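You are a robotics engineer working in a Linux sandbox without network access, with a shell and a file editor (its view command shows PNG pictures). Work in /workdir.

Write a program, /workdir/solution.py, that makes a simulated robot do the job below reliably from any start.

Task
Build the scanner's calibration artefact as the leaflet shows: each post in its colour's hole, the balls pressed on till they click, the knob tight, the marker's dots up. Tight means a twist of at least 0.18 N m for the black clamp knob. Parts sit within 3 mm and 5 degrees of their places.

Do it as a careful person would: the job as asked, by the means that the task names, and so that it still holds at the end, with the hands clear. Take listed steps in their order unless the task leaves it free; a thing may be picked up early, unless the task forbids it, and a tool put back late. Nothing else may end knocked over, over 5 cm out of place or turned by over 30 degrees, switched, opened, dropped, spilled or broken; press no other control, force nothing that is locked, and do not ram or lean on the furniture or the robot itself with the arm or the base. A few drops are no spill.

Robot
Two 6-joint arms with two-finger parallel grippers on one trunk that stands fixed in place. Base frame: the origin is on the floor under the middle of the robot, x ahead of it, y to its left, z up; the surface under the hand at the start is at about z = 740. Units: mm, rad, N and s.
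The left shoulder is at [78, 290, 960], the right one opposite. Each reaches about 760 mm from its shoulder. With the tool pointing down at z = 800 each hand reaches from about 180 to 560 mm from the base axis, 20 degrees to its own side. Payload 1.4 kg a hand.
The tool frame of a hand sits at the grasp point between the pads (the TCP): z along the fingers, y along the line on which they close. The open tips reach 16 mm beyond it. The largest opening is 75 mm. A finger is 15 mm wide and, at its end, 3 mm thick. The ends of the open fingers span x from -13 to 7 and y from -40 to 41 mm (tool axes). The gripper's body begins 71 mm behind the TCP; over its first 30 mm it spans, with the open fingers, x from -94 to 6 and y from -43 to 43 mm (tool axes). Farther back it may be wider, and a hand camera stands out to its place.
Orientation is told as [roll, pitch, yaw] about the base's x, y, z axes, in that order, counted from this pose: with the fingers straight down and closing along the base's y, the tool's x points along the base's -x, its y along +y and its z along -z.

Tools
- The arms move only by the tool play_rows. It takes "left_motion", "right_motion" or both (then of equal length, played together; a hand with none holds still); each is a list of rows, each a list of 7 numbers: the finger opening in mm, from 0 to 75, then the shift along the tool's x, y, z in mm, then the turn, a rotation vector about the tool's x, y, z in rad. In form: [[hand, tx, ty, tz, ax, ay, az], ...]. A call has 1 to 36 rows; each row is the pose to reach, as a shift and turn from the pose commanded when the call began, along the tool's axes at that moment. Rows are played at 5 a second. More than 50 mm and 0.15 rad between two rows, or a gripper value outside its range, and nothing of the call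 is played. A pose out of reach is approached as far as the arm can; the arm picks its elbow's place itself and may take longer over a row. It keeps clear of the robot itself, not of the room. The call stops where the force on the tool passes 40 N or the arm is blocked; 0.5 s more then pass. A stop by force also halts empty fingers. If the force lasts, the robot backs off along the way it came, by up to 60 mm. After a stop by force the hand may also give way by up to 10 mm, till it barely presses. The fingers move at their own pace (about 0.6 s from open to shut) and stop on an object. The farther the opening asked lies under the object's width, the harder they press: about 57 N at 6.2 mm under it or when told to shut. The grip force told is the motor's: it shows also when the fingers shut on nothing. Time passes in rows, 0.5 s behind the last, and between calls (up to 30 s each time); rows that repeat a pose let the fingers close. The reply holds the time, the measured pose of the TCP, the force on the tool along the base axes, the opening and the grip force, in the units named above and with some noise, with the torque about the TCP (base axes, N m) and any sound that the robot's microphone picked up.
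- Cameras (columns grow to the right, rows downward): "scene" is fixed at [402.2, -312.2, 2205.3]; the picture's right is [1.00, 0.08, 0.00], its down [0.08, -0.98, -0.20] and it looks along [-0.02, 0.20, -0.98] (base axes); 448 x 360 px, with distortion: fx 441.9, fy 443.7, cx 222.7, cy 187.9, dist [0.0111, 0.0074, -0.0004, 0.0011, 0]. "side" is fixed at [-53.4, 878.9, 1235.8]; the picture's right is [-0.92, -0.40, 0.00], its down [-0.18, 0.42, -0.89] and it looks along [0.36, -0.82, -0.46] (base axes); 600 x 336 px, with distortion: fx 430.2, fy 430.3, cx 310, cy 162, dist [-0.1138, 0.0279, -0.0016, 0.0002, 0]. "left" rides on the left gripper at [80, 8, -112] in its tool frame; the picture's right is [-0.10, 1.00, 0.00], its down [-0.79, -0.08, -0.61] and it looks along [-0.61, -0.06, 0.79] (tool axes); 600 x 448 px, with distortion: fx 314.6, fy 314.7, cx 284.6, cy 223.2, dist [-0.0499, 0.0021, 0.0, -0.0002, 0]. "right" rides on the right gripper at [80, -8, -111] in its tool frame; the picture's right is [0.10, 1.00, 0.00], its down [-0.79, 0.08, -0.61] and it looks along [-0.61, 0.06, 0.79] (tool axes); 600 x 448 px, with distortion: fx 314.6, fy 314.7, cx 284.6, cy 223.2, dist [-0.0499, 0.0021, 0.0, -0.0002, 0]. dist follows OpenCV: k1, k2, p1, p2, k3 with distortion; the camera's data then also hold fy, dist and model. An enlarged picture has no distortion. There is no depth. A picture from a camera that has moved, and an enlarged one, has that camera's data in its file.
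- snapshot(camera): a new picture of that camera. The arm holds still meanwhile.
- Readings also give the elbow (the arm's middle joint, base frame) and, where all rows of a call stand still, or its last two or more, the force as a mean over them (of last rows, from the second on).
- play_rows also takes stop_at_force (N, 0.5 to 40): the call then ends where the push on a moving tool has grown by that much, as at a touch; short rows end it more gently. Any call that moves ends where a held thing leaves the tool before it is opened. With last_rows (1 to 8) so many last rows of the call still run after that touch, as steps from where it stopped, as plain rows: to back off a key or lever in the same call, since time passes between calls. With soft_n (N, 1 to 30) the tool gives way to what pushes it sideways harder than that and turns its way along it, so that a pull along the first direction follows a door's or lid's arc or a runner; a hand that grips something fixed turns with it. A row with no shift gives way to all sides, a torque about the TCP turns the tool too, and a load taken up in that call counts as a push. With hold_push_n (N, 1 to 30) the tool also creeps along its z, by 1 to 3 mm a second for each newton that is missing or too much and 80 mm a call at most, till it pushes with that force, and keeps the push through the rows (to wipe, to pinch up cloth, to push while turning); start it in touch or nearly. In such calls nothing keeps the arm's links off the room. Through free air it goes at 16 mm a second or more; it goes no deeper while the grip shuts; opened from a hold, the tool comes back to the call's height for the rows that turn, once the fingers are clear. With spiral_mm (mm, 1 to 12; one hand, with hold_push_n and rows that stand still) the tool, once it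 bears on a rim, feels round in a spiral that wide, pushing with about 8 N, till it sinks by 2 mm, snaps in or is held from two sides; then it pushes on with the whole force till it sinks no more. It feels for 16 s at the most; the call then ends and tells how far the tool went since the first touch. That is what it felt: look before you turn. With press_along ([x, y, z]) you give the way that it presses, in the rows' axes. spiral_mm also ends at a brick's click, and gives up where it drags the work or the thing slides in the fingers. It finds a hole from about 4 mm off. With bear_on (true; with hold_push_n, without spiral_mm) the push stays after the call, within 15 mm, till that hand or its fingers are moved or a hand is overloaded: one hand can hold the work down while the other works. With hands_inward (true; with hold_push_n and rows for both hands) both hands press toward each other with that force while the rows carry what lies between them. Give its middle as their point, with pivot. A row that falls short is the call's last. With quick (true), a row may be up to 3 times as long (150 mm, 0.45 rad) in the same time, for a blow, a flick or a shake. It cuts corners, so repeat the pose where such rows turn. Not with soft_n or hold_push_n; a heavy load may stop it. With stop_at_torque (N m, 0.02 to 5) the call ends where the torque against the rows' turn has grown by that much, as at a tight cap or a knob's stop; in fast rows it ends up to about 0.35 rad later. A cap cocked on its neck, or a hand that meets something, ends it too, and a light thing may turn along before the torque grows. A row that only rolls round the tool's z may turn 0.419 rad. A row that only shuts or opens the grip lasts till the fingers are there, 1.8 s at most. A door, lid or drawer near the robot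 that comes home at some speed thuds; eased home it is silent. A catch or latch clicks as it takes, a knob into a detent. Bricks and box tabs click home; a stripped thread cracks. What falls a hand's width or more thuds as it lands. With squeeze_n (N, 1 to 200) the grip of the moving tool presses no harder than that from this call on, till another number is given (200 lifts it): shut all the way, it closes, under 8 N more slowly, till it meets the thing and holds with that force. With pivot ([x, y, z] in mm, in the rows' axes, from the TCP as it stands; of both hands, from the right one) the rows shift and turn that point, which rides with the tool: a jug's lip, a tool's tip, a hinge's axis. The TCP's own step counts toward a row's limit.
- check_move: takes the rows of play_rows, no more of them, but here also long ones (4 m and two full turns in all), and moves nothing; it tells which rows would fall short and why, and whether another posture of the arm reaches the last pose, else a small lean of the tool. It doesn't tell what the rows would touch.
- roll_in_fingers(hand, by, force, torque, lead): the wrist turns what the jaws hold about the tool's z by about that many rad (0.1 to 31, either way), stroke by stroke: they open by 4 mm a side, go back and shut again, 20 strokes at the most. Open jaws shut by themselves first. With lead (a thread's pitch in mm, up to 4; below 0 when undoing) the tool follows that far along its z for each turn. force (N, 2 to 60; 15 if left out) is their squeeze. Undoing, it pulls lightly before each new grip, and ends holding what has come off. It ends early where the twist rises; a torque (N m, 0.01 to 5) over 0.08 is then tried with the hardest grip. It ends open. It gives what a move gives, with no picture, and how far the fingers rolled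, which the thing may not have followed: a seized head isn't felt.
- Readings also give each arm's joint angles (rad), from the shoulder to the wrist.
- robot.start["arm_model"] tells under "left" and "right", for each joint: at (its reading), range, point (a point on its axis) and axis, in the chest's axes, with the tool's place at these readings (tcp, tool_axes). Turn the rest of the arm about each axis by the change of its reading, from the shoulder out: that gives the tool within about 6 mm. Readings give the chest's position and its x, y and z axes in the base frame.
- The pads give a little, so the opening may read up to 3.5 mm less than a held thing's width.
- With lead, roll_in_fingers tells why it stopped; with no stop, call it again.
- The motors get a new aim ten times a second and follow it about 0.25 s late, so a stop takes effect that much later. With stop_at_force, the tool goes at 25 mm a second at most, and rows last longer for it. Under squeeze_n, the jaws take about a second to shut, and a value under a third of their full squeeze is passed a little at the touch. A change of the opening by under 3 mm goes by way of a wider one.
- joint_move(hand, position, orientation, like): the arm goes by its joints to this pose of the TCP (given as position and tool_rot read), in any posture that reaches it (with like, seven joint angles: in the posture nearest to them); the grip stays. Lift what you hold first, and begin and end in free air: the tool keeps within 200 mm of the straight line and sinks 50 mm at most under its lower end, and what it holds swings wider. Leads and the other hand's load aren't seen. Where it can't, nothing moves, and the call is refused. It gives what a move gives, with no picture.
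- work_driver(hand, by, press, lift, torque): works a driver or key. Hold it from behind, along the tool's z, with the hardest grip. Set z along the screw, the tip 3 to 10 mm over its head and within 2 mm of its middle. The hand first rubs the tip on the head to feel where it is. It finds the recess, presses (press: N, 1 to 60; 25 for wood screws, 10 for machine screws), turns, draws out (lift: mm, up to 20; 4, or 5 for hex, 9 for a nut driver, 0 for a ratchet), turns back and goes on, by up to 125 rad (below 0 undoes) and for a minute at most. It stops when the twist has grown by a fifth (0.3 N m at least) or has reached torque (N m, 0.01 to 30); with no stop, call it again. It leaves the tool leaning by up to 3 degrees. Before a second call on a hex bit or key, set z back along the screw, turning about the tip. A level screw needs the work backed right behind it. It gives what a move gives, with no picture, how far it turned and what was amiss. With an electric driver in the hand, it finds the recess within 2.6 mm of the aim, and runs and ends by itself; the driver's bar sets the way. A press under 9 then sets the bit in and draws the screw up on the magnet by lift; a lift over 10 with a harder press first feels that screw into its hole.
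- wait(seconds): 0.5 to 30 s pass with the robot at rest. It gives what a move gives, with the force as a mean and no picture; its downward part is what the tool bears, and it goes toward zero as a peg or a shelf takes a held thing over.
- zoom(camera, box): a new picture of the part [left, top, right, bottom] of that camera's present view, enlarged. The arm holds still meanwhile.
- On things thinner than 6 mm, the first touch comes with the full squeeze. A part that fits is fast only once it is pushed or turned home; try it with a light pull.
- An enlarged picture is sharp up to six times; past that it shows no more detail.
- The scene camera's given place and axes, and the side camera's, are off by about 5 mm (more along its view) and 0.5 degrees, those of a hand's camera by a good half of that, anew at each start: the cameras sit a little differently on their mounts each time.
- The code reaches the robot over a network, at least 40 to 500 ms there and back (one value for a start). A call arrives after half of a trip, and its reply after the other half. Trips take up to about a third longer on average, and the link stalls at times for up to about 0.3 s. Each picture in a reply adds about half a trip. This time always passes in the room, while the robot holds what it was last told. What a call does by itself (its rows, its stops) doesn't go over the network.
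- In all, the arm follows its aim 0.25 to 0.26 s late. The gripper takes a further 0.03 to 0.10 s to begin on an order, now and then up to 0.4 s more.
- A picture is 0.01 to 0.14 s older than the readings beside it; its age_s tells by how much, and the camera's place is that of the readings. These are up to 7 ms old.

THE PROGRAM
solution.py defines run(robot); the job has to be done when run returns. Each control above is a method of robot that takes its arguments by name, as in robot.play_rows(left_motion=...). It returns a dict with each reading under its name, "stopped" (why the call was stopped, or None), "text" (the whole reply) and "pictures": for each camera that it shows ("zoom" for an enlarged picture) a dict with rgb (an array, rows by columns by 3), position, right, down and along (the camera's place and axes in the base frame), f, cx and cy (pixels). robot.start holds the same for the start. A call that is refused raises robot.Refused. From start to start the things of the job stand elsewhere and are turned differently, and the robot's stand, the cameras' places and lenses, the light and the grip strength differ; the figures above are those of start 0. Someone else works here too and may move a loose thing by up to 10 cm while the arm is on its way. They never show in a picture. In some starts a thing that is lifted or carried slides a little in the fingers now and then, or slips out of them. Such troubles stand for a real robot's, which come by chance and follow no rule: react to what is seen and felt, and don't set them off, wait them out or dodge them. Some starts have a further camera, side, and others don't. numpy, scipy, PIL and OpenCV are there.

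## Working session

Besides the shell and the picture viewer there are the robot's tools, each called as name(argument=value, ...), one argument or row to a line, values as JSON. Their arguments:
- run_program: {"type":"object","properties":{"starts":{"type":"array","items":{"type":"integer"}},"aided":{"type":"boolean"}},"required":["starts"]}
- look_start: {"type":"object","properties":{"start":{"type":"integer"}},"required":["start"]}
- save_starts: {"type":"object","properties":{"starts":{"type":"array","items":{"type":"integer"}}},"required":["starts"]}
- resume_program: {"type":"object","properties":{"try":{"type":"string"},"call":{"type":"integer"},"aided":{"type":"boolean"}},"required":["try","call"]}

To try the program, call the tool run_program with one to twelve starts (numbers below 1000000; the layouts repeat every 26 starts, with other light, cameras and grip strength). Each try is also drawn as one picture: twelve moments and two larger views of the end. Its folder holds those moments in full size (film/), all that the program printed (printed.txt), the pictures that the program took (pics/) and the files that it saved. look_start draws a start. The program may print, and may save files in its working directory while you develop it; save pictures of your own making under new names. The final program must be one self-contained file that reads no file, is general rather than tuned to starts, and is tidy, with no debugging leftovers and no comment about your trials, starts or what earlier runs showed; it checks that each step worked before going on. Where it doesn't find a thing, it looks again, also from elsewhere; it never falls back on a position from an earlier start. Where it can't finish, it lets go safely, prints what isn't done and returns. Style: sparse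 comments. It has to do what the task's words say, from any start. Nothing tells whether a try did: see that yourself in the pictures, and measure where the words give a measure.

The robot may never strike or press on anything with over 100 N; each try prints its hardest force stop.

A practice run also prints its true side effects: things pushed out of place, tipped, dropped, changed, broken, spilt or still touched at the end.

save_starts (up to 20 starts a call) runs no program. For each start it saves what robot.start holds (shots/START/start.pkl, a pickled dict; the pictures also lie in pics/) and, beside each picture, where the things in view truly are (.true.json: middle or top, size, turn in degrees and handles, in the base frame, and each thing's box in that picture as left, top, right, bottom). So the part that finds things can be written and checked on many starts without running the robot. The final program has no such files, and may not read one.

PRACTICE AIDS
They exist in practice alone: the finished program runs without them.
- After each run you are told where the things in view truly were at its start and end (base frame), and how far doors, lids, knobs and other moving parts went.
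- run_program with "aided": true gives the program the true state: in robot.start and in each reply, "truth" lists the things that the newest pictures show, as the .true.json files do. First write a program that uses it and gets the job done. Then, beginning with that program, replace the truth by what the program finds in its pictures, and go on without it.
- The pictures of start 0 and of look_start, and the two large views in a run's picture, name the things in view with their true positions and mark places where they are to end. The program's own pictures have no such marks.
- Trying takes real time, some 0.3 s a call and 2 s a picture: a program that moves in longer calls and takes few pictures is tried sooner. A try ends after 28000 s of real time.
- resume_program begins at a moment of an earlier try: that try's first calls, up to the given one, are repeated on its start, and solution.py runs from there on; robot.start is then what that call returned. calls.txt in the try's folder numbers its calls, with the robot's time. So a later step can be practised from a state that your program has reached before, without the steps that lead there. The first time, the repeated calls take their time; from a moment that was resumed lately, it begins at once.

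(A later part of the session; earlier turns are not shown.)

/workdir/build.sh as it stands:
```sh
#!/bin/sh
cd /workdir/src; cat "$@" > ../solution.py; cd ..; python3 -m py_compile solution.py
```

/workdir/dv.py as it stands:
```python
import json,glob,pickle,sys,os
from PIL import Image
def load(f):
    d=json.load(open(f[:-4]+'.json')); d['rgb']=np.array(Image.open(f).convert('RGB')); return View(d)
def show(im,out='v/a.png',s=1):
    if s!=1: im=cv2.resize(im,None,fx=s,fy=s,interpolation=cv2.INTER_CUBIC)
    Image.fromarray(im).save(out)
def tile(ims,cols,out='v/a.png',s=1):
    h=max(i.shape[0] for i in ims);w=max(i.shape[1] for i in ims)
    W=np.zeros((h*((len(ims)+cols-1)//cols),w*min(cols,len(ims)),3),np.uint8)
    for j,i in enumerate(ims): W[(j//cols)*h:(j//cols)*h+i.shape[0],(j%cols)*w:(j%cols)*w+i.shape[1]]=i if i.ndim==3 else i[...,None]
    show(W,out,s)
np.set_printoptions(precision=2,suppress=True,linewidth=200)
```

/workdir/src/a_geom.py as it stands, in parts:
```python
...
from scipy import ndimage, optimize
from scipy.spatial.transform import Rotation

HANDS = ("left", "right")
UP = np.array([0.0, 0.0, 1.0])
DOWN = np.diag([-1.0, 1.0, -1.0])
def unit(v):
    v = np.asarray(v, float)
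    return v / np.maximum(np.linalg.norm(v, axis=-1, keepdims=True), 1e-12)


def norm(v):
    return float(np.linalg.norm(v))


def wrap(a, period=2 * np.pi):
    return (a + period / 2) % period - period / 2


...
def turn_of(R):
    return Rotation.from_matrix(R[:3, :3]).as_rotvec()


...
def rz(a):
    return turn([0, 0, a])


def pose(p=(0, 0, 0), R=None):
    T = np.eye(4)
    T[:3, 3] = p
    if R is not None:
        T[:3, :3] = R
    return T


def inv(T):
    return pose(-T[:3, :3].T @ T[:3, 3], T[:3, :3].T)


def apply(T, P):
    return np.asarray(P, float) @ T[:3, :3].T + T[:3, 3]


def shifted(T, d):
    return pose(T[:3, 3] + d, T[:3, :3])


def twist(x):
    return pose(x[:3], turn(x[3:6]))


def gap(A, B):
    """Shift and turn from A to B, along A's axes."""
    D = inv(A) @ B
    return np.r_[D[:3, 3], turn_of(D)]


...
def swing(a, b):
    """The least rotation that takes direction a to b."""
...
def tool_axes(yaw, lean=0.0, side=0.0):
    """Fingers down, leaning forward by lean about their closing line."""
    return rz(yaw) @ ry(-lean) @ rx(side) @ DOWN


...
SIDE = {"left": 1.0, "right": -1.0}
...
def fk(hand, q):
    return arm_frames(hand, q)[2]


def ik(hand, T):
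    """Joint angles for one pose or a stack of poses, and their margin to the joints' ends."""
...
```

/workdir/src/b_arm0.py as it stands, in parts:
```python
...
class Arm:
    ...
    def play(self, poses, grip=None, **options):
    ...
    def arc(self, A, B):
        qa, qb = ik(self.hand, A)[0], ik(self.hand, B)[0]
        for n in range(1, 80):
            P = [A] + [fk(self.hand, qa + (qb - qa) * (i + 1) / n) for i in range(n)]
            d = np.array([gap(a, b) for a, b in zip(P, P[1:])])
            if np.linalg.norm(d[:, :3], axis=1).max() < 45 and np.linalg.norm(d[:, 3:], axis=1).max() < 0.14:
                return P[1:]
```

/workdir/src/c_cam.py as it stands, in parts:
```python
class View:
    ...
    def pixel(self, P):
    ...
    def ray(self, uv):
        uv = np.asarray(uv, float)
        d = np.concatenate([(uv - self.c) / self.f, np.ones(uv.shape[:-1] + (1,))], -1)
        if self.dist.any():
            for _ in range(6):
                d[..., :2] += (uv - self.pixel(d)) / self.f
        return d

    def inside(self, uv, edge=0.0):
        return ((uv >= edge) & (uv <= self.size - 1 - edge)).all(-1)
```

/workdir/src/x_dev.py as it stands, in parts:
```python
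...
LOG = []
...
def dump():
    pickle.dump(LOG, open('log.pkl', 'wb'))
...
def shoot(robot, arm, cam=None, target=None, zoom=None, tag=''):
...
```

View /workdir/v/a.png

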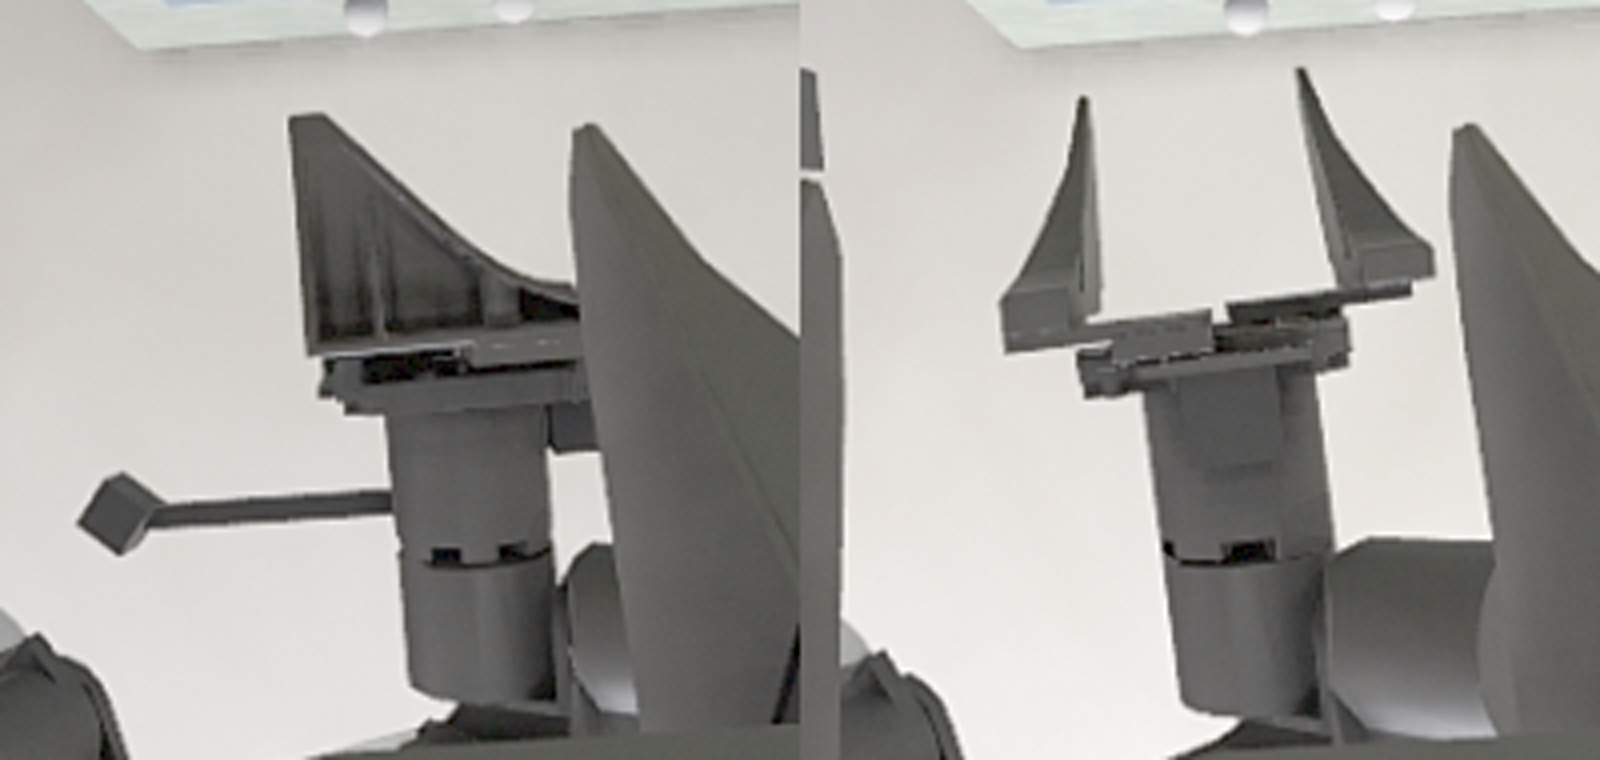

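```bash
cd /workdir; cat > src/d_shape.py <<'E'


def steps(a, b, step):
    n = max(2, int(round(norm(np.subtract(b, a)) / step)))
    return np.linspace(a, b, 2 * n + 1)[1::2]


class Hull:
    def __init__(self, corners, colour=None, lines=()):
        self.corners, self.colour = np.array(corners, float), colour
        self.planes = np.unique(ConvexHull(self.corners).equations.round(5), axis=0)
        self.lines = [(self.corners[i], self.corners[j]) for i, j in lines]

    def distance(self, P):
        return (P @ self.planes[:, :3].T + self.planes[:, 3]).max(-1)

    def cut(self, eye, rays, grow=0.0):
        return clip_rays(self.planes, eye, rays, grow)

    def outline(self, eye, step):
        runs = [(steps(a, b, step), unit(b - a)) for a, b in self.lines]
        return [(P, np.broadcast_to(d, P.shape)) for P, d in runs]

    def skin(self):
        return np.vstack([self.corners] + [steps(a, b, 8.0) for a, b in self.lines])


class Rod:
    """An upright cylinder; edges names its drawn edges: bottom, side, top."""

    def __init__(self, radius, low, high, colour=None, at=(0, 0), edges="bst"):
        self.radius, self.low, self.high, self.colour, self.edges = radius, low, high, colour, edges
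        self.at = np.array([*at, 0.0])
        self.planes = np.array([[0, 0, -1.0, low], [0, 0, 1.0, -high]])

    def distance(self, P):
        d = np.linalg.norm((P - self.at)[..., :2], axis=-1) - self.radius
        return np.maximum(d, np.maximum(self.low - P[..., 2], P[..., 2] - self.high))

    def cut(self, eye, rays, grow=0.0):
        a, b = clip_rays(self.planes, eye, rays, grow)
        c, d = clip_round((eye - self.at)[:2], rays[:, :2], self.radius + grow)
        return np.maximum(a, c), np.minimum(b, d)

    def outline(self, eye, step):
        runs = [circle(self.at + z * UP, UP, self.radius, step)
                for z, name in ((self.low, "b"), (self.high, "t")) if name in self.edges]
        e = (eye - self.at)[:2]
        if "s" in self.edges and norm(e) > 1.2 * self.radius:
            for s in (-1, 1):
                a = np.arctan2(e[1], e[0]) + s * np.arccos(self.radius / norm(e))
                foot = self.at + self.radius * np.array([np.cos(a), np.sin(a), 0])
                P = steps(foot + self.low * UP, foot + self.high * UP, step)
                runs.append((P, np.broadcast_to(UP, P.shape)))
        return runs

    def skin(self):
        levels = np.linspace(self.low, self.high, 2 + int((self.high - self.low) / 8))
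        return np.vstack([circle(self.at + z * UP, UP, self.radius, 6.0, 8)[0] for z in levels])


class Globe:
    def __init__(self, radius, at, colour=None):
        self.radius, self.at, self.colour = radius, np.array(at, float), colour

    def distance(self, P):
        return np.linalg.norm(P - self.at, axis=-1) - self.radius

    def cut(self, eye, rays, grow=0.0):
        return clip_round(eye - self.at, rays, self.radius + grow)

    def outline(self, eye, step):
        e = eye - self.at
        k = (self.radius / norm(e)) ** 2
        return [circle(self.at + k * e, e, self.radius * np.sqrt(1 - k), step)]

    def skin(self):
        z = np.linspace(-1, 1, 70)
        a = 2.4 * np.arange(70)
        return self.at + self.radius * np.c_[np.sqrt(1 - z * z) * np.cos(a), np.sqrt(1 - z * z) * np.sin(a), z]


def circle(at, axis, radius, step, least=12):
    a = np.linspace(0, 2 * np.pi, max(least, int(2 * np.pi * radius / step)), endpoint=False)[:, None]
    u, v = swing(UP, axis).T[:2]
    return at + radius * (np.cos(a) * u + np.sin(a) * v), np.cos(a) * v - np.sin(a) * u


def clip_rays(planes, eye, rays, grow):
    speed = rays @ planes[:, :3].T
    speed[np.abs(speed) < 1e-9] = 1e-9
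    t = (grow - planes[:, :3] @ eye - planes[:, 3]) / speed
    return np.where(speed < 0, t, -np.inf).max(1), np.where(speed > 0, t, np.inf).min(1)


def clip_round(eye, rays, radius):
    a, b = (rays * rays).sum(1) + 1e-12, rays @ eye
    root = b * b - a * (eye @ eye - radius ** 2)
    half = np.sqrt(np.maximum(root, 0))
    return np.where(root > 0, (-b - half) / a, np.inf), (-b + half) / a


def box(low, high, colour=None, edges="bst"):
    corners = list(itertools.product(*zip(low, high)))
    lines = {"b": [(0, 2), (2, 6), (6, 4), (4, 0)], "s": [(0, 1), (2, 3), (4, 5), (6, 7)],
             "t": [(1, 3), (3, 7), (7, 5), (5, 1)]}
    return Hull(corners, colour, [line for name in edges for line in lines[name]])


def disc(radius, z, colour, at):
    return Rod(radius, z - 0.5, z, colour, at, "t")


class Shape:
    def __init__(self, solids, middle=0.0):
        self.solids, self.middle = solids, middle * UP
        self.skin = np.vstack([s.skin() for s in solids])
        self.reach = np.linalg.norm(self.skin - self.middle, axis=1).max()

    def distance(self, P):
        return np.min([s.distance(P) for s in self.solids], 0)

    def first_hit(self, eye, P, grow=0.0):
        """Where the rays to P first meet the shape (1 is at P), and on which solid."""
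        cuts = [s.cut(eye, P - eye, grow) for s in self.solids]
        t = np.array([np.where((a < b) & (b > 0), a, np.inf) for a, b in cuts])
        return t.min(0), t.argmin(0)

    def edges(self, eye, step):
        """Edge points seen from eye, the way across each, and the colours on its two sides."""
        runs = [run for s in self.solids for run in s.outline(eye, step)]
        P, along = np.vstack([r[0] for r in runs]), np.vstack([r[1] for r in runs])
        across = np.cross(along, unit(P - eye))
        keep = (self.first_hit(eye, P, -0.2)[0] > 1) & (np.linalg.norm(across, axis=1) > 0.25)
        P, along, across = P[keep], along[keep], unit(across[keep])
        names = np.array([s.colour or "" for s in self.solids] + [""])
        sides = []
        for s in (-0.6, 0.6):
            t, i = self.first_hit(eye, P + s * across)
            sides.append(names[np.where(np.isfinite(t), i, -1)])
        return P, along, across, sides
E
cat > src/e_kit.py <<'E'


# The kit, in mm. A part's origin is the middle of its underside, the base's the middle of its top.

TABLE_Z, PLATE, TRAY = 740.0, 16.0, 8.0
HOLES = (("red", (-58.0, 0.0)), ("red", (-13.0, -52.0)), ("yellow", (-23.0, 52.0)),
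         ("yellow", (-93.0, -52.0)), ("blue", (-93.0, 52.0)))
STUD, PIN, FRAME = (50.0, 40.0), (74.0, 40.0), (62.0, -40.0)
STUD_TOP, PIN_TOP = 54.0, 34.0
BLOCKS = {"grey": (88.0, 54.0), "orange": (72.0, 44.0), "green": (56.0, 34.0)}
POSTS = {"red": 52.0, "yellow": 74.0, "blue": 96.0}
THICK, SPIGOT, TIP = 12.0, 13.0, 9.0
BALL_R, BALL_Z = 16.0, 20.0


def base_shape(ring=13.5, hole=6.4, outer=27.5, inner=23.0, high=8.0):
    solids = [box((-120, -80, -PLATE), (120, 80, 0), "dark")]
    for colour, at in HOLES:
        solids += [disc(ring, 0.1, colour, at), disc(hole, 0.15, "dark", at)]
    x, y = FRAME
    for k in range(4):
        R = rz(k * np.pi / 2)
        corners = [R @ [u, v * u, z] + [x, y, 0] for z in (0, high) for u in (inner, outer) for v in (-1, 1)]
        solids.append(Hull(corners, None, [(4, 5), (6, 7)]))
    solids += [Rod(3.0, 0, STUD_TOP, None, STUD, ""), Rod(3.0, 0, PIN_TOP, None, PIN, "")]
    return Shape(solids)


def block_shape(colour):
    a, b = np.divide(BLOCKS[colour], 2)
    tint = "pale" if colour == "grey" else colour
    return Shape([box((-a, -b, 0), (a, b, THICK), tint)] +
                 [disc(3.5, THICK + 0.05, None, (x, 0)) for x in (-12, 12)], THICK / 2)


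def post_shape(colour):
    top = POSTS[colour]
    return Shape([Rod(8.0, SPIGOT, top - TIP, colour), Rod(6.0, 0, SPIGOT, edges="s"),
                  Rod(3.5, top - TIP, top - 1, edges="s")], top / 2)


SHAPES = {
    "base": base_shape(),
    "marker": Shape([box((-22, -22, 0), (22, 22, 22), "pale")] +
                    [disc(3.7, 22.05, "dark", (x, y)) for x in (-13, 0, 13) for y in (-13, 0, 13)], 11),
    "knob": Shape([Rod(12.8, 11, 25, "dark"), Rod(7.0, 3, 11, "dark", edges="s"), Rod(8.5, 0, 3, "dark")], 14),
    "ball": Shape([Globe(BALL_R, BALL_Z * UP, "pale"), Rod(8.0, 0, 7, edges="bs")], BALL_Z),
    **{colour + " block": block_shape(colour) for colour in BLOCKS},
    **{colour + " post": post_shape(colour) for colour in POSTS},
}


def hand_shape(width):
    """Fingers, body and camera of a hand, in the tool's axes."""
    levels = [(16, -6, 3), (-12, -33, 9), (-44, -66, 26), (-50, -94, 30), (-71, -94, 30)]
    solids = []
    for s in (-1, 1):
        for pair in ((0, 1), (1, 2), (3, 4)):
            corners = [(x, s * (width / 2 + y), z) for z, front, thick in (levels[i] for i in pair)
                       for x in (front, 6) for y in (0, thick)]
            solids.append(Hull(corners, "dark", [(0, 4), (1, 5), (2, 6), (3, 7)]))
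    solids.append(box((-94, -45, -92), (6, 45, -71), "dark"))
    return Shape(solids)
E
cat > src/f_fit.py <<'E'


# Pictures: colours, and fitting a shape's edges to them.

HUES = {"red": -8.0, "orange": -53.0, "yellow": -76.0, "green": -143.0, "blue": 128.0}
TABLE_TINT = np.array([-0.06, -0.075])


def ramp(x, low, high):
    return np.clip((x - low) / (high - low), 0, 1)


def chroma(rgb):
    L = np.log(rgb.astype(np.float32) + 8)
    return np.stack([L[..., 0] - L[..., 1], L[..., 2] - L[..., 1]], -1)


def colour_cast(rgb):
    """A camera's colour cast, from the pale green of the table."""
    px = rgb.reshape(-1, 3)
    c = chroma(px[(px.min(1) > 70) & (px.max(1) < 245)])
    c = c[(c.sum(1) < -0.07) & (c[:, 0] < 0.06)]
    counts, a, b = np.histogram2d(*c.T, bins=60, range=[[-0.4, 0.2], [-0.45, 0.15]])
    i, j = np.unravel_index(ndimage.gaussian_filter(counts, 1.2).argmax(), counts.shape)
    return np.array([a[i], b[j]]) + 0.005 - TABLE_TINT


def colour_map(rgb, cast, name):
    """How much each pixel looks like the named colour, from 0 to 1."""
    c = chroma(rgb) - cast.astype(np.float32)
    strength, level = np.hypot(c[..., 0], c[..., 1]), rgb.mean(-1)
    if name == "dark":
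        return ramp(level, 115, 70) * ramp(strength, 0.5, 0.3)
    if name == "pale":
        return ramp(level, 55, 95) * ramp(strength, 0.1, 0.035)
    off = np.abs(wrap(np.degrees(np.arctan2(c[..., 1], c[..., 0])) - HUES[name], 360.0))
    return ramp(strength, 0.22, 0.6) * ramp(off, 32, 14) * ramp(rgb.max(-1), 15, 35)


def sample(image, uv):
    uv = uv.astype(np.float32)
    return cv2.remap(image, uv[..., 0], uv[..., 1], cv2.INTER_LINEAR, borderMode=cv2.BORDER_REPLICATE)


class Picture(View):
    def __init__(self, data, cast):
        super().__init__(data)
        self.cast, self.maps = cast, {}
        self.smooth = cv2.GaussianBlur(self.rgb.astype(np.float32), (0, 0), 0.8)

    def colour(self, name):
        if name not in self.maps:
            self.maps[name] = colour_map(self.smooth, self.cast, name).astype(np.float32)
        return self.maps[name]

    def grain(self):
        """Edge direction at each pixel, as a vector at twice its angle, at most 1 long."""
        if "grain" not in self.maps:
            gx, gy = (cv2.Sobel(self.smooth, -1, i, 1 - i) / 8 for i in (1, 0))
            v = np.dstack([(gx * gx - gy * gy).mean(-1), 2 * (gx * gy).mean(-1)])
            floor = (1.5 + 0.015 * self.smooth.mean(-1)) ** 2
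            self.maps["grain"] = v / (np.linalg.norm(v, axis=-1) + floor)[..., None]
        return self.maps["grain"]


class Trace:
    """The edges of a shape at pose T (camera axes) as a picture should show them."""

    def __init__(self, picture, shape, T, others, pixels=5.0):
        self.picture = picture
        self.scale = picture.f[0] / max(norm(apply(T, shape.middle)), 60.0)
        P, along, across, sides = shape.edges(inv(T)[:3, 3], max(pixels / self.scale, shape.reach / 40))
        Q = apply(T, P)
        keep = picture.inside(picture.pixel(Q), 4) & (Q[:, 2] > 30)
        for other, S in others:
            back = inv(S)
            for s in (-1.2, 1.2):
                keep &= other.first_hit(back[:3, 3], apply(back @ T, P + s * across))[0] > 0.99
        self.P, self.sides = P[keep], [side[keep] for side in sides]
        self.uv = picture.pixel(Q[keep])
        tangent = unit(picture.pixel(apply(T, self.P + 0.1 * along[keep])) - self.uv)
        normal = tangent[:, ::-1] * [1, -1]
        sign = ((picture.pixel(apply(T, self.P + 0.1 * across[keep])) - self.uv) * normal).sum(1)
        self.normal = normal * np.sign(sign)[:, None]
        self.outer = self.sides[0] != self.sides[1]

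    def colour_terms(self):
        for name in set(self.sides[0]) | set(self.sides[1]):
            sign = (self.sides[1] == name) * 1.0 - (self.sides[0] == name)
            if name and sign.any():
                yield name, sign

    def shifts(self, reach):
        """Score of each shift of the whole trace in the picture, and those shifts."""
        stride = max(1.0, reach / 20)
        axis = np.arange(-reach, reach + 0.1, stride)
        grid = np.stack(np.meshgrid(axis, axis), -1).reshape(-1, 2)
        blur = max(stride, 0.7 * self.scale, 1.0)
        pick = slice(None, None, 1 + len(self.uv) // 160)
        uv, n = self.uv[pick, None] + grid, self.normal[pick]
        double = np.c_[n[:, 0] ** 2 - n[:, 1] ** 2, 2 * n[:, 0] * n[:, 1]]
        score = (sample(cv2.GaussianBlur(self.picture.grain(), (0, 0), blur), uv) * double[:, None]).sum((0, 2))
        for name, sign in self.colour_terms():
            image = cv2.GaussianBlur(self.picture.colour(name), (0, 0), blur * 0.7)
            d = 1.5 * blur * n[:, None]
            score += 0.7 * sign[pick] @ (sample(image, uv + d) - sample(image, uv - d))
        return score / len(n), grid

    def peaks(self, reach, count=4):
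        """Offsets and strengths of the best edges found across each point."""
        t = np.arange(-int(reach) - 4, int(reach) + 5.0)
        uv = self.uv[:, None] + t[:, None] * self.normal[:, None]
        line = sample(self.picture.smooth, uv)
        slope = np.sqrt((((line[:, 2:] - line[:, :-2]) / 2) ** 2).mean(-1))[:, 2:-2]
        hint = np.zeros(slope.shape)
        for name, sign in self.colour_terms():
            m = sample(self.picture.colour(name), uv)
            hint += sign[:, None] * (m[:, 6:] - m[:, :-6])
        floor = 1.0 + 0.012 * line.mean(-1)[:, 3:-3]
        strength = slope / (slope + floor) * np.where(self.outer[:, None], 0.55 + 0.45 * np.clip(hint * 1.5, -1, 1), 0.7)
        a, b, c = slope[:, :-2], slope[:, 1:-1], slope[:, 2:]
        strength = np.where((b > a) & (b >= c), strength[:, 1:-1], 0)
        offset = t[4:-4] + 0.5 * (a - c) / np.minimum(a - 2 * b + c, -1e-6)
        best = np.argsort(-strength, 1)[:, :count]
        return np.take_along_axis(offset, best, 1).clip(-reach - 1, reach + 1), np.take_along_axis(strength, best, 1)


class Fit:
    """The pose of a shape in a camera's axes, drawn from a guess to the edges in its pictures.

    sigma is the guess's doubt (shift and turn, along the shape's axes, about its middle); others hide it.
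    """

    def __init__(self, pictures, shape, guess, sigma, others=(), search=0.0):
        self.pictures, self.shape, self.others = pictures, shape, others
        self.middle = pose(shape.middle)
        self.guess, self.T = guess, guess
        self.prior = np.diag(np.asarray(sigma, float) ** -2) if np.ndim(sigma) == 1 else np.linalg.inv(sigma)
        self.support, self.count, self.info = 0.0, 0, self.prior
        if search:
            self.shift(search)
        for reach in (3.0, 1.5, 0.6, 0.0):
            self.settle(reach)

    def shift(self, search):
        trace = Trace(self.pictures[0], self.shape, self.T, self.others)
        if len(trace.P) > 8:
            reach = search * trace.scale
            score, grid = trace.shifts(reach)
            d = grid[np.argmax(score - 0.03 * (grid ** 2).sum(1) / reach ** 2)]
            mid = trace.uv.mean(0)
            self.T = pose(R=swing(trace.picture.ray(mid), trace.picture.ray(mid + d))) @ self.T

    def moved(self, x):
        return self.T @ self.middle @ twist(x) @ inv(self.middle)

    def settle(self, reach):
        rows = []
        for picture in self.pictures:
            trace = Trace(picture, self.shape, self.T, self.others)
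            if len(trace.P) > 3:
                slopes = [((picture.pixel(apply(self.moved(x), trace.P)) - trace.uv) * trace.normal).sum(1) / x.sum()
                          for x in np.diag([0.01] * 3 + [1e-4] * 3)]
                pixels = max(reach * trace.scale, 2.5)
                rows.append((np.array(slopes).T, *trace.peaks(pixels), np.full(len(trace.P), pixels)))
        if not rows:
            self.support, self.count = 0.0, 0
            return
        J, offset, strength, pixels = (np.concatenate(r) for r in zip(*rows))
        away = gap(self.guess @ self.middle, self.T @ self.middle)
        x, each = np.zeros(6), np.arange(len(J))
        for share in (0.8, 0.6, 0.45, 0.35, 0.3, 0.3):
            spread = share * pixels
            weight = strength * np.exp(-0.5 * ((offset - (J @ x)[:, None]) / spread[:, None]) ** 2)
            best = weight.argmax(1)
            w = weight[each, best] ** 2 / spread ** 2 * 0.5
            self.info = J.T @ (J * w[:, None]) + self.prior
            x = np.linalg.solve(self.info, J.T @ (w * offset[each, best]) - self.prior @ away)
        self.T = self.moved(x)
        self.support, self.count = float(weight[each, best].mean()), len(J)
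E
sed -i 's/^from scipy.spatial.transform import Rotation/from scipy.spatial import ConvexHull\nfrom scipy.spatial.transform import Rotation/' src/a_geom.py
cat >> dv.py <<'E'
def pic(f,cast=None):
    d=json.load(open(f[:-4]+'.json')); d['rgb']=np.array(Image.open(f).convert('RGB'))
    return Picture(d,colour_cast(d['rgb']) if cast is None else cast)
def draw(p,items,s=2,crop=None):
    im=cv2.resize(p.rgb,None,fx=s,fy=s,interpolation=cv2.INTER_CUBIC); allp=[]
    for shape,T,others,col in items:
        t=Trace(p,shape,T,others); allp.append(t.uv)
        for u in t.uv: cv2.circle(im,tuple(np.round(((u+.5)*s-.5)*16).astype(int)),14,col,-1,cv2.LINE_AA,4)
    if crop:
        c=np.vstack(allp).mean(0)*s; x,y=np.clip(c-crop/2,0,np.maximum(np.array(im.shape[1::-1])-crop,0)).astype(int); im=im[y:y+crop,x:x+crop]
    return im
def rpy(T): return np.degrees(Rotation.from_matrix(T[:3,:3]).as_euler('xyz'))
E
cat > L.py <<'E'
for _f in('src/a_geom.py','src/c_cam.py','src/d_shape.py','src/e_kit.py','src/f_fit.py','dv.py'): exec(compile(open('/workdir/'+_f).read(),_f,'exec'))
E
cat > m3.py <<'E'
exec(open('L.py').read())
import time
B=pose([551,61,756],rz(np.radians(-97)))
d='runs/004_start9/pics/'
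cast=colour_cast(load(d+'000_right.png').rgb)
c0=load(d+'000_right.png').T; s=pickle.load(open('shots/9/start.pkl','rb'))
H=inv(c0)@pose(s['right_position'],Rotation.from_euler('xyz',s['right_tool_rot']).as_matrix()@DOWN)
oth=[(hand_shape(75),H)]
ims=[]
for a,b in(('017_right','018_zoom'),('020_right','021_zoom'),('023_right','024_zoom'),('027_right','028_zoom')):
    p,z=pic(d+a+'.png',cast),pic(d+b+'.png',cast)
    G=inv(p.T)@B; t=time.time()
    f=Fit([p],SHAPES['base'],G,[15]*3+[.08]*3,oth,search=30); t=time.time()-t
    f2=Fit([z],SHAPES['base'],f.T,[15]*3+[.08]*3,oth)
    for k in(f,f2):
        Ttrue=B@inv(k.T)@H; Tr=p.T@H
        print(a,round(k.support,2),k.count,Ttrue[:3,3]-Tr[:3,3],np.degrees(turn_of(Ttrue@inv(Tr))),round(t,2))
    ims.append(draw(z,[(SHAPES['base'],f2.T,oth,(255,0,255)),(oth[0][0],H,(),(0,255,255))],s=1.5))
tile(ims,2)
E
python3 m3.py
```

```text
017_right 0.59 378 [-0.02  0.56 -4.59] [ 0.23 -1.02 -2.5 ] 0.21
017_right 0.45 511 [-1.12  3.86 -5.91] [-0.65 -1.34 -3.63] 0.21
020_right 0.49 492 [-2.21 -5.52 -4.93] [ 0.48  0.23 -2.83] 0.22
020_right 0.14 459 [-1.08 -2.05 -6.36] [ 0.36  0.77 -3.75] 0.22
023_right 0.59 374 [-1.95  0.33 -2.73] [-1.15 -0.75 -3.7 ] 0.2
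023_right 0.52 502 [-2.95 -2.   -3.27] [-1.05 -0.26 -2.85] 0.2
027_right 0.65 462 [-1.85  0.4  -3.15] [ 0.09 -2.17 -2.53] 0.22
027_right 0.63 337 [-1.39 -0.45 -2.65] [ 0.38 -2.37 -3.55] 0.22
```

View /workdir/v/a.png

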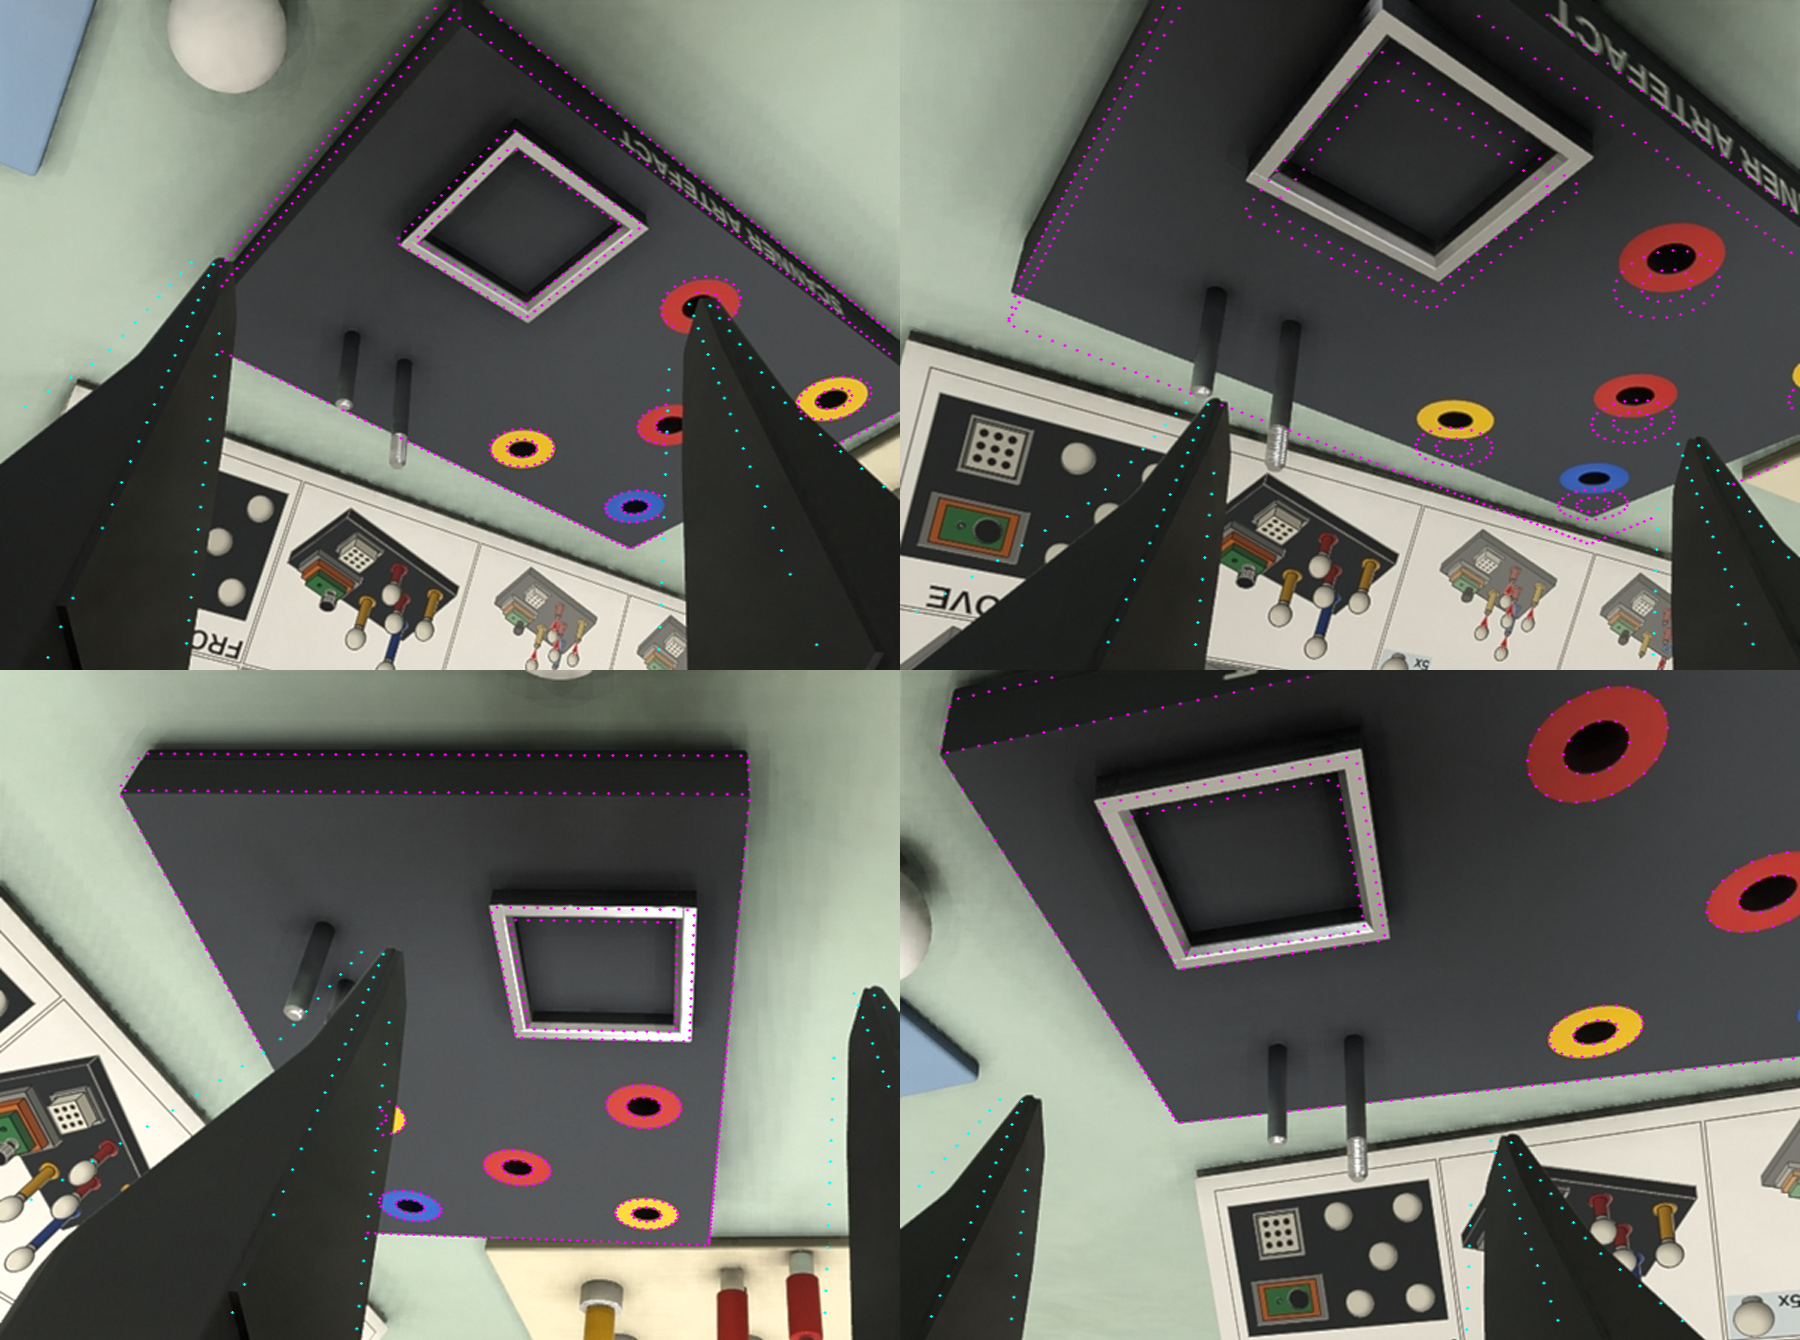

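```bash
cd /workdir; cat > m4.py <<'E'
exec(open('L.py').read())
d='runs/004_start9/pics/'
ims=[]
for a,b in(('017_right','018_zoom'),('020_right','021_zoom'),('023_right','024_zoom'),('027_right','028_zoom')):
    p,z=load(d+a+'.png'),load(d+b+'.png')
    print(gap(p.T,z.T)*[1,1,1,57,57,57],json.load(open(d+a+'.json'))['age_s'],json.load(open(d+b+'.json'))['age_s'])
    g=np.stack(np.meshgrid(np.arange(z.size[0]),np.arange(z.size[1])),-1)
    w=sample(p.rgb,p.pixel(z.ray(g)))
    ims.append(np.dstack([w[...,1],z.rgb[...,1],z.rgb[...,1]]))
tile(ims,2)
E
python3 m4.py; sed -n 10,24p runs/004_start9/calls.txt
```

```text
[ 0.92  0.41 -0.45  0.13 -0.39  0.16] 0.08 0.094
[ 0.59  0.08  2.37 -0.79 -0.27  0.16] 0.067 0.081
[-0.31 -0.41 -0.03  0.02  0.57 -0.2 ] 0.068 0.082
[ 1.08 -0.2   0.2  -0.13 -0.46  0.35] 0.086 0.066
10 14.0 s play_rows
11 14.1 s zoom
12 15.2 s play_rows
13 18.4 s play_rows
14 18.5 s snapshot
15 18.7 s zoom
16 20.0 s play_rows
17 20.1 s snapshot
18 20.3 s zoom
19 22.4 s play_rows
20 22.5 s snapshot
21 22.7 s zoom
22 26.2 s play_rows
23 26.3 s snapshot
24 26.5 s zoom
```

View /workdir/v/a.png

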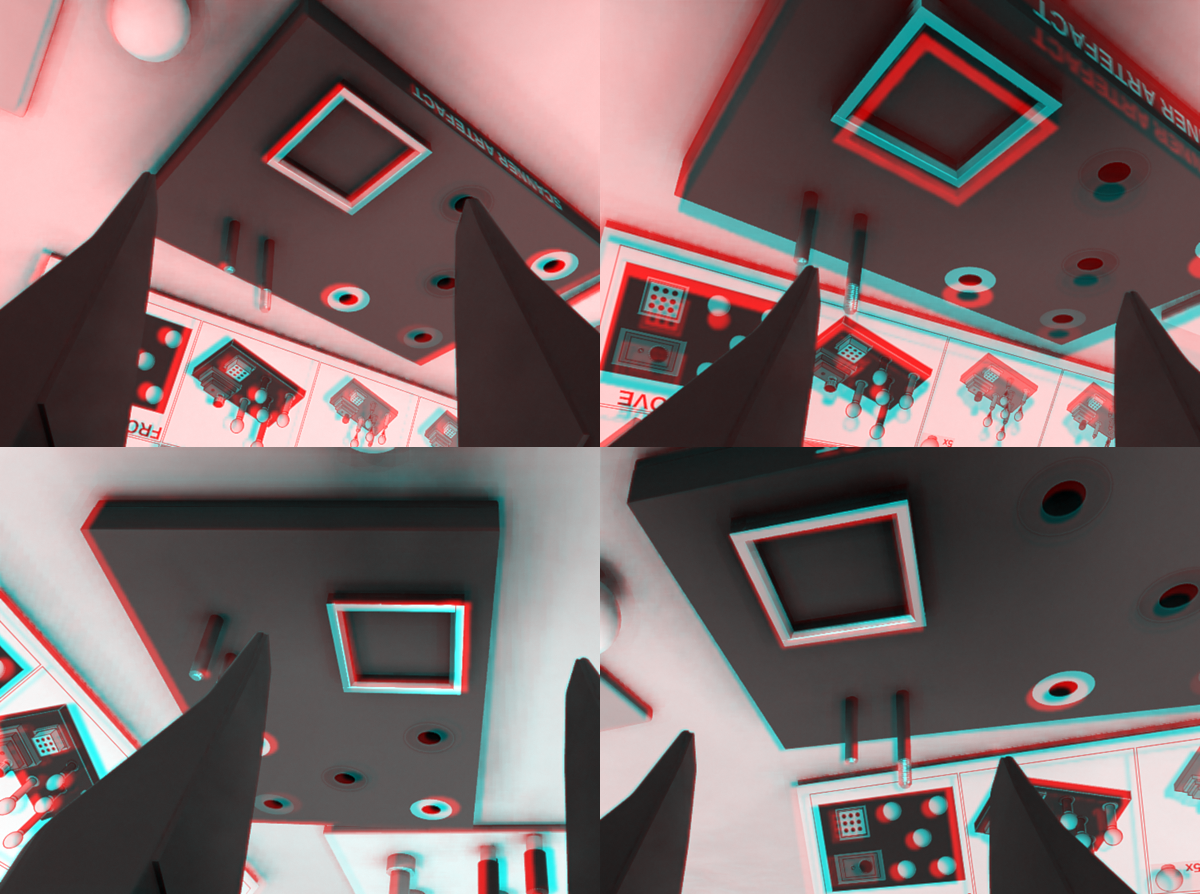

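```bash
cd /workdir; cat > src/e4.py <<'E'

def run(robot):
    rng = np.random.default_rng(1)
    A = {h: Arm(robot, h) for h in HANDS}
    base = [t for t in robot.start['truth']['things'] if t['name'] == 'artefact base'][0] if isinstance(robot.start['truth'], dict) else [t for t in robot.start['truth'] if t['name'] == 'artefact base'][0]
    c = np.array(base['centre'], float); c[2] = 756
    park = np.array([-1.2, -0.25, 2.0, np.pi - 1.75, np.pi / 2, 0])
    A['left'].play(A['left'].arc(A['left'].aim, fk('left', park)))
    d = np.radians([.55, 1.2, 1.3, 1.0, .7, .85])
    for h in ('right', 'left'):
        a = A[h]; n = 0
        while n < 14:
            R = tool_axes(rng.uniform(-1.9, 1.9) - 0.6 * SIDE[h], rng.uniform(-0.15, 0.55))
            T = pose(c + rng.uniform(-40, 40, 3) * [1, 1, 0], R) @ pose([25, 0, -rng.uniform(100, 150)])
            if ik(h, T)[1] < 0.12: continue
            n += 1
            q0 = a.q.copy()
            a.play(a.arc(a.aim, T) + [T] * 4)
            shoot(robot, a, tag='cal'); LOG[-1].update(hand=h, dq=a.q - q0, qc=ik(h, T)[0], reply={k: v for k, v in a.reply.items() if k != 'pictures'})
            if n % 5 == 0:
                qt = ik(h, T)[0]
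                for s in (1, -1):
                    q0 = qt + s * 0.07 * np.array([1, -1, 1, 1, 1, 1])
                    a.play(a.arc(a.aim, fk(h, q0)) + [fk(h, q0)] + a.line(fk(h, q0), T, 10, 0.04) + [T] * 3)
                    shoot(robot, a, tag='cal'); LOG[-1].update(hand=h, dq=qt - q0, qc=qt, reply={k: v for k, v in a.reply.items() if k != 'pictures'})
                a.play([fk(h, qt + d * k * [1, 1, -1, 1, 1, 1]) for k in (1.8,1.8,-1.6,-1.6,1.4,1.4,-1.2,-1.2,1,1,-.8,-.8,.6,.6,0)])
                shoot(robot, a, tag='cal'); LOG[-1].update(hand=h, dq=np.zeros(6), qc=qt, reply={k: v for k, v in a.reply.items() if k != 'pictures'})
        a.play(a.line(a.aim, shifted(a.aim, [-60, 0, 50])))
        a.play(a.arc(a.aim, fk(h, park)))
    keep('start', base=base, start=robot.start)
    dump()
E
./build.sh a_geom.py c_cam.py b_arm0.py x_dev.py e4.py
```

```text
(no output)
```

run_program(
  starts=[3,5],
  aided=true,
)

```text
start 3: the program ran to its end; ended at 146 s after 85 calls; force stops 0; side effects: none; picture: runs/007_start3/film.png
truly, at the start (base frame, mm): artefact base middle [425.0, -23.0, 775.0], turned -90.0 degrees; long post middle [441.0, 277.0, 796.0], turned -88.0 degrees; medium post middle [438.0, 352.0, 785.0], turned -88.0 degrees; short post middle [186.0, 206.0, 766.0], turned 76.0 degrees; medium post middle [444.0, 202.0, 785.0], turned -88.0 degrees; short post middle [590.0, 349.0, 766.0], turned 77.0 degrees; large step block middle [525.0, 273.0, 751.0], turned 20.0 degrees; medium step block middle [215.0, 74.0, 746.0], turned 151.0 degrees; small step block middle [289.0, -484.0, 746.0], turned 149.0 degrees; dot marker block middle [217.0, -104.0, 751.0], turned 169.0 degrees; reference ball middle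 [388.0, -250.0, 766.0], turned 174.0 degrees; reference ball middle [562.0, -432.0, 758.0], turned 8.0 degrees; reference ball middle [317.0, -241.0, 766.0], turned 73.0 degrees; reference ball middle [370.0, -166.0, 755.0], turned -44.0 degrees; reference ball middle [271.0, -18.0, 758.0], turned 175.0 degrees; black clamp knob middle [415.0, 460.0, 752.0], turned 38.0 degrees
truly, at the end (base frame, mm): artefact base middle [425.0, -23.0, 775.0], turned -90.0 degrees; long post middle [441.0, 277.0, 796.0], turned -88.0 degrees; medium post middle [438.0, 352.0, 785.0], turned -88.0 degrees; short post middle [186.0, 206.0, 766.0], turned 76.0 degrees; medium post middle [444.0, 202.0, 785.0], turned -88.0 degrees; short post middle [590.0, 349.0, 766.0], turned 77.0 degrees; large step block middle [525.0, 273.0, 751.0], turned 20.0 degrees; medium step block middle [215.0, 74.0, 746.0], turned 151.0 degrees; small step block middle [289.0, -484.0, 746.0], turned 149.0 degrees; dot marker block middle [217.0, -104.0, 751.0], turned 169.0 degrees; reference ball middle [388.0, -250.0, 766.0], turned 174.0 degrees; reference ball middle [562.0, -432.0, 758.0], turned 8.0 degrees; reference ball middle [317.0, -241.0, 766.0], turned 73.0 degrees; reference ball middle [370.0, -166.0, 755.0], turned -44.0 degrees; reference ball middle [271.0, -18.0, 758.0], turned 175.0 degrees; black clamp knob middle [415.0, 460.0, 752.0], turned 38.0 degrees

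start 5: the program ran to its end; ended at 172 s after 85 calls; force stops 0; side effects: none; picture: runs/007_start5/film.png
truly, at the start (base frame, mm): artefact base middle [426.0, 20.0, 775.0], turned -81.0 degrees; long post middle [482.0, 305.0, 796.0], turned -90.0 degrees; medium post middle [482.0, 380.0, 785.0], turned -90.0 degrees; short post middle [585.0, 174.0, 766.0], turned 163.0 degrees; medium post middle [482.0, 230.0, 785.0], turned -90.0 degrees; short post middle [631.0, 365.0, 766.0], turned 25.0 degrees; large step block middle [260.0, 198.0, 754.0], turned 152.0 degrees; medium step block middle [250.0, -130.0, 746.0], turned -81.0 degrees; small step block middle [501.0, -183.0, 754.0], turned -136.0 degrees; dot marker block middle [335.0, -486.0, 751.0], turned 22.0 degrees; reference ball middle [242.0, 89.0, 758.0], turned -33.0 degrees; reference ball middle [565.0, -76.0, 758.0], turned -104.0 degrees; reference ball middle [221.0, -266.0, 758.0], turned -145.0 degrees; reference ball middle [328.0, -152.0, 758.0], turned 97.0 degrees; reference ball middle [467.0, -299.0, 766.0], turned -26.0 degrees; black clamp knob middle [344.0, 472.0, 752.0], turned 62.0 degrees
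truly, at the end (base frame, mm): artefact base middle [426.0, 20.0, 775.0], turned -81.0 degrees; long post middle [482.0, 305.0, 796.0], turned -90.0 degrees; medium post middle [482.0, 380.0, 785.0], turned -90.0 degrees; short post middle [585.0, 174.0, 766.0], turned 163.0 degrees; medium post middle [482.0, 230.0, 785.0], turned -90.0 degrees; short post middle [631.0, 365.0, 766.0], turned 25.0 degrees; large step block middle [260.0, 198.0, 754.0], turned 152.0 degrees; medium step block middle [250.0, -130.0, 746.0], turned -81.0 degrees; small step block middle [501.0, -183.0, 754.0], turned -136.0 degrees; dot marker block middle [335.0, -486.0, 751.0], turned 22.0 degrees; reference ball middle [242.0, 89.0, 758.0], turned -33.0 degrees; reference ball middle [565.0, -76.0, 758.0], turned -104.0 degrees; reference ball middle [221.0, -266.0, 758.0], turned -145.0 degrees; reference ball middle [328.0, -152.0, 758.0], turned 97.0 degrees; reference ball middle [467.0, -299.0, 766.0], turned -26.0 degrees; black clamp knob middle [344.0, 472.0, 752.0], turned 62.0 degrees
```

```bash
cd /workdir; ls -l --time-style=full-iso runs/007*/solution.py runs/007*/log.pkl
```

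```text
-rw-r--r-- 1 agent agent 35265439 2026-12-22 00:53:44.428936146 +0000 runs/007_start3/log.pkl
-rw-r--r-- 1 agent agent    11021 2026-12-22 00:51:00.125655663 +0000 runs/007_start3/solution.py
-rw-r--r-- 1 agent agent 35265488 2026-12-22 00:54:13.580934837 +0000 runs/007_start5/log.pkl
-rw-r--r-- 1 agent agent    11021 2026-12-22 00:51:02.217160305 +0000 runs/007_start5/solution.py
```

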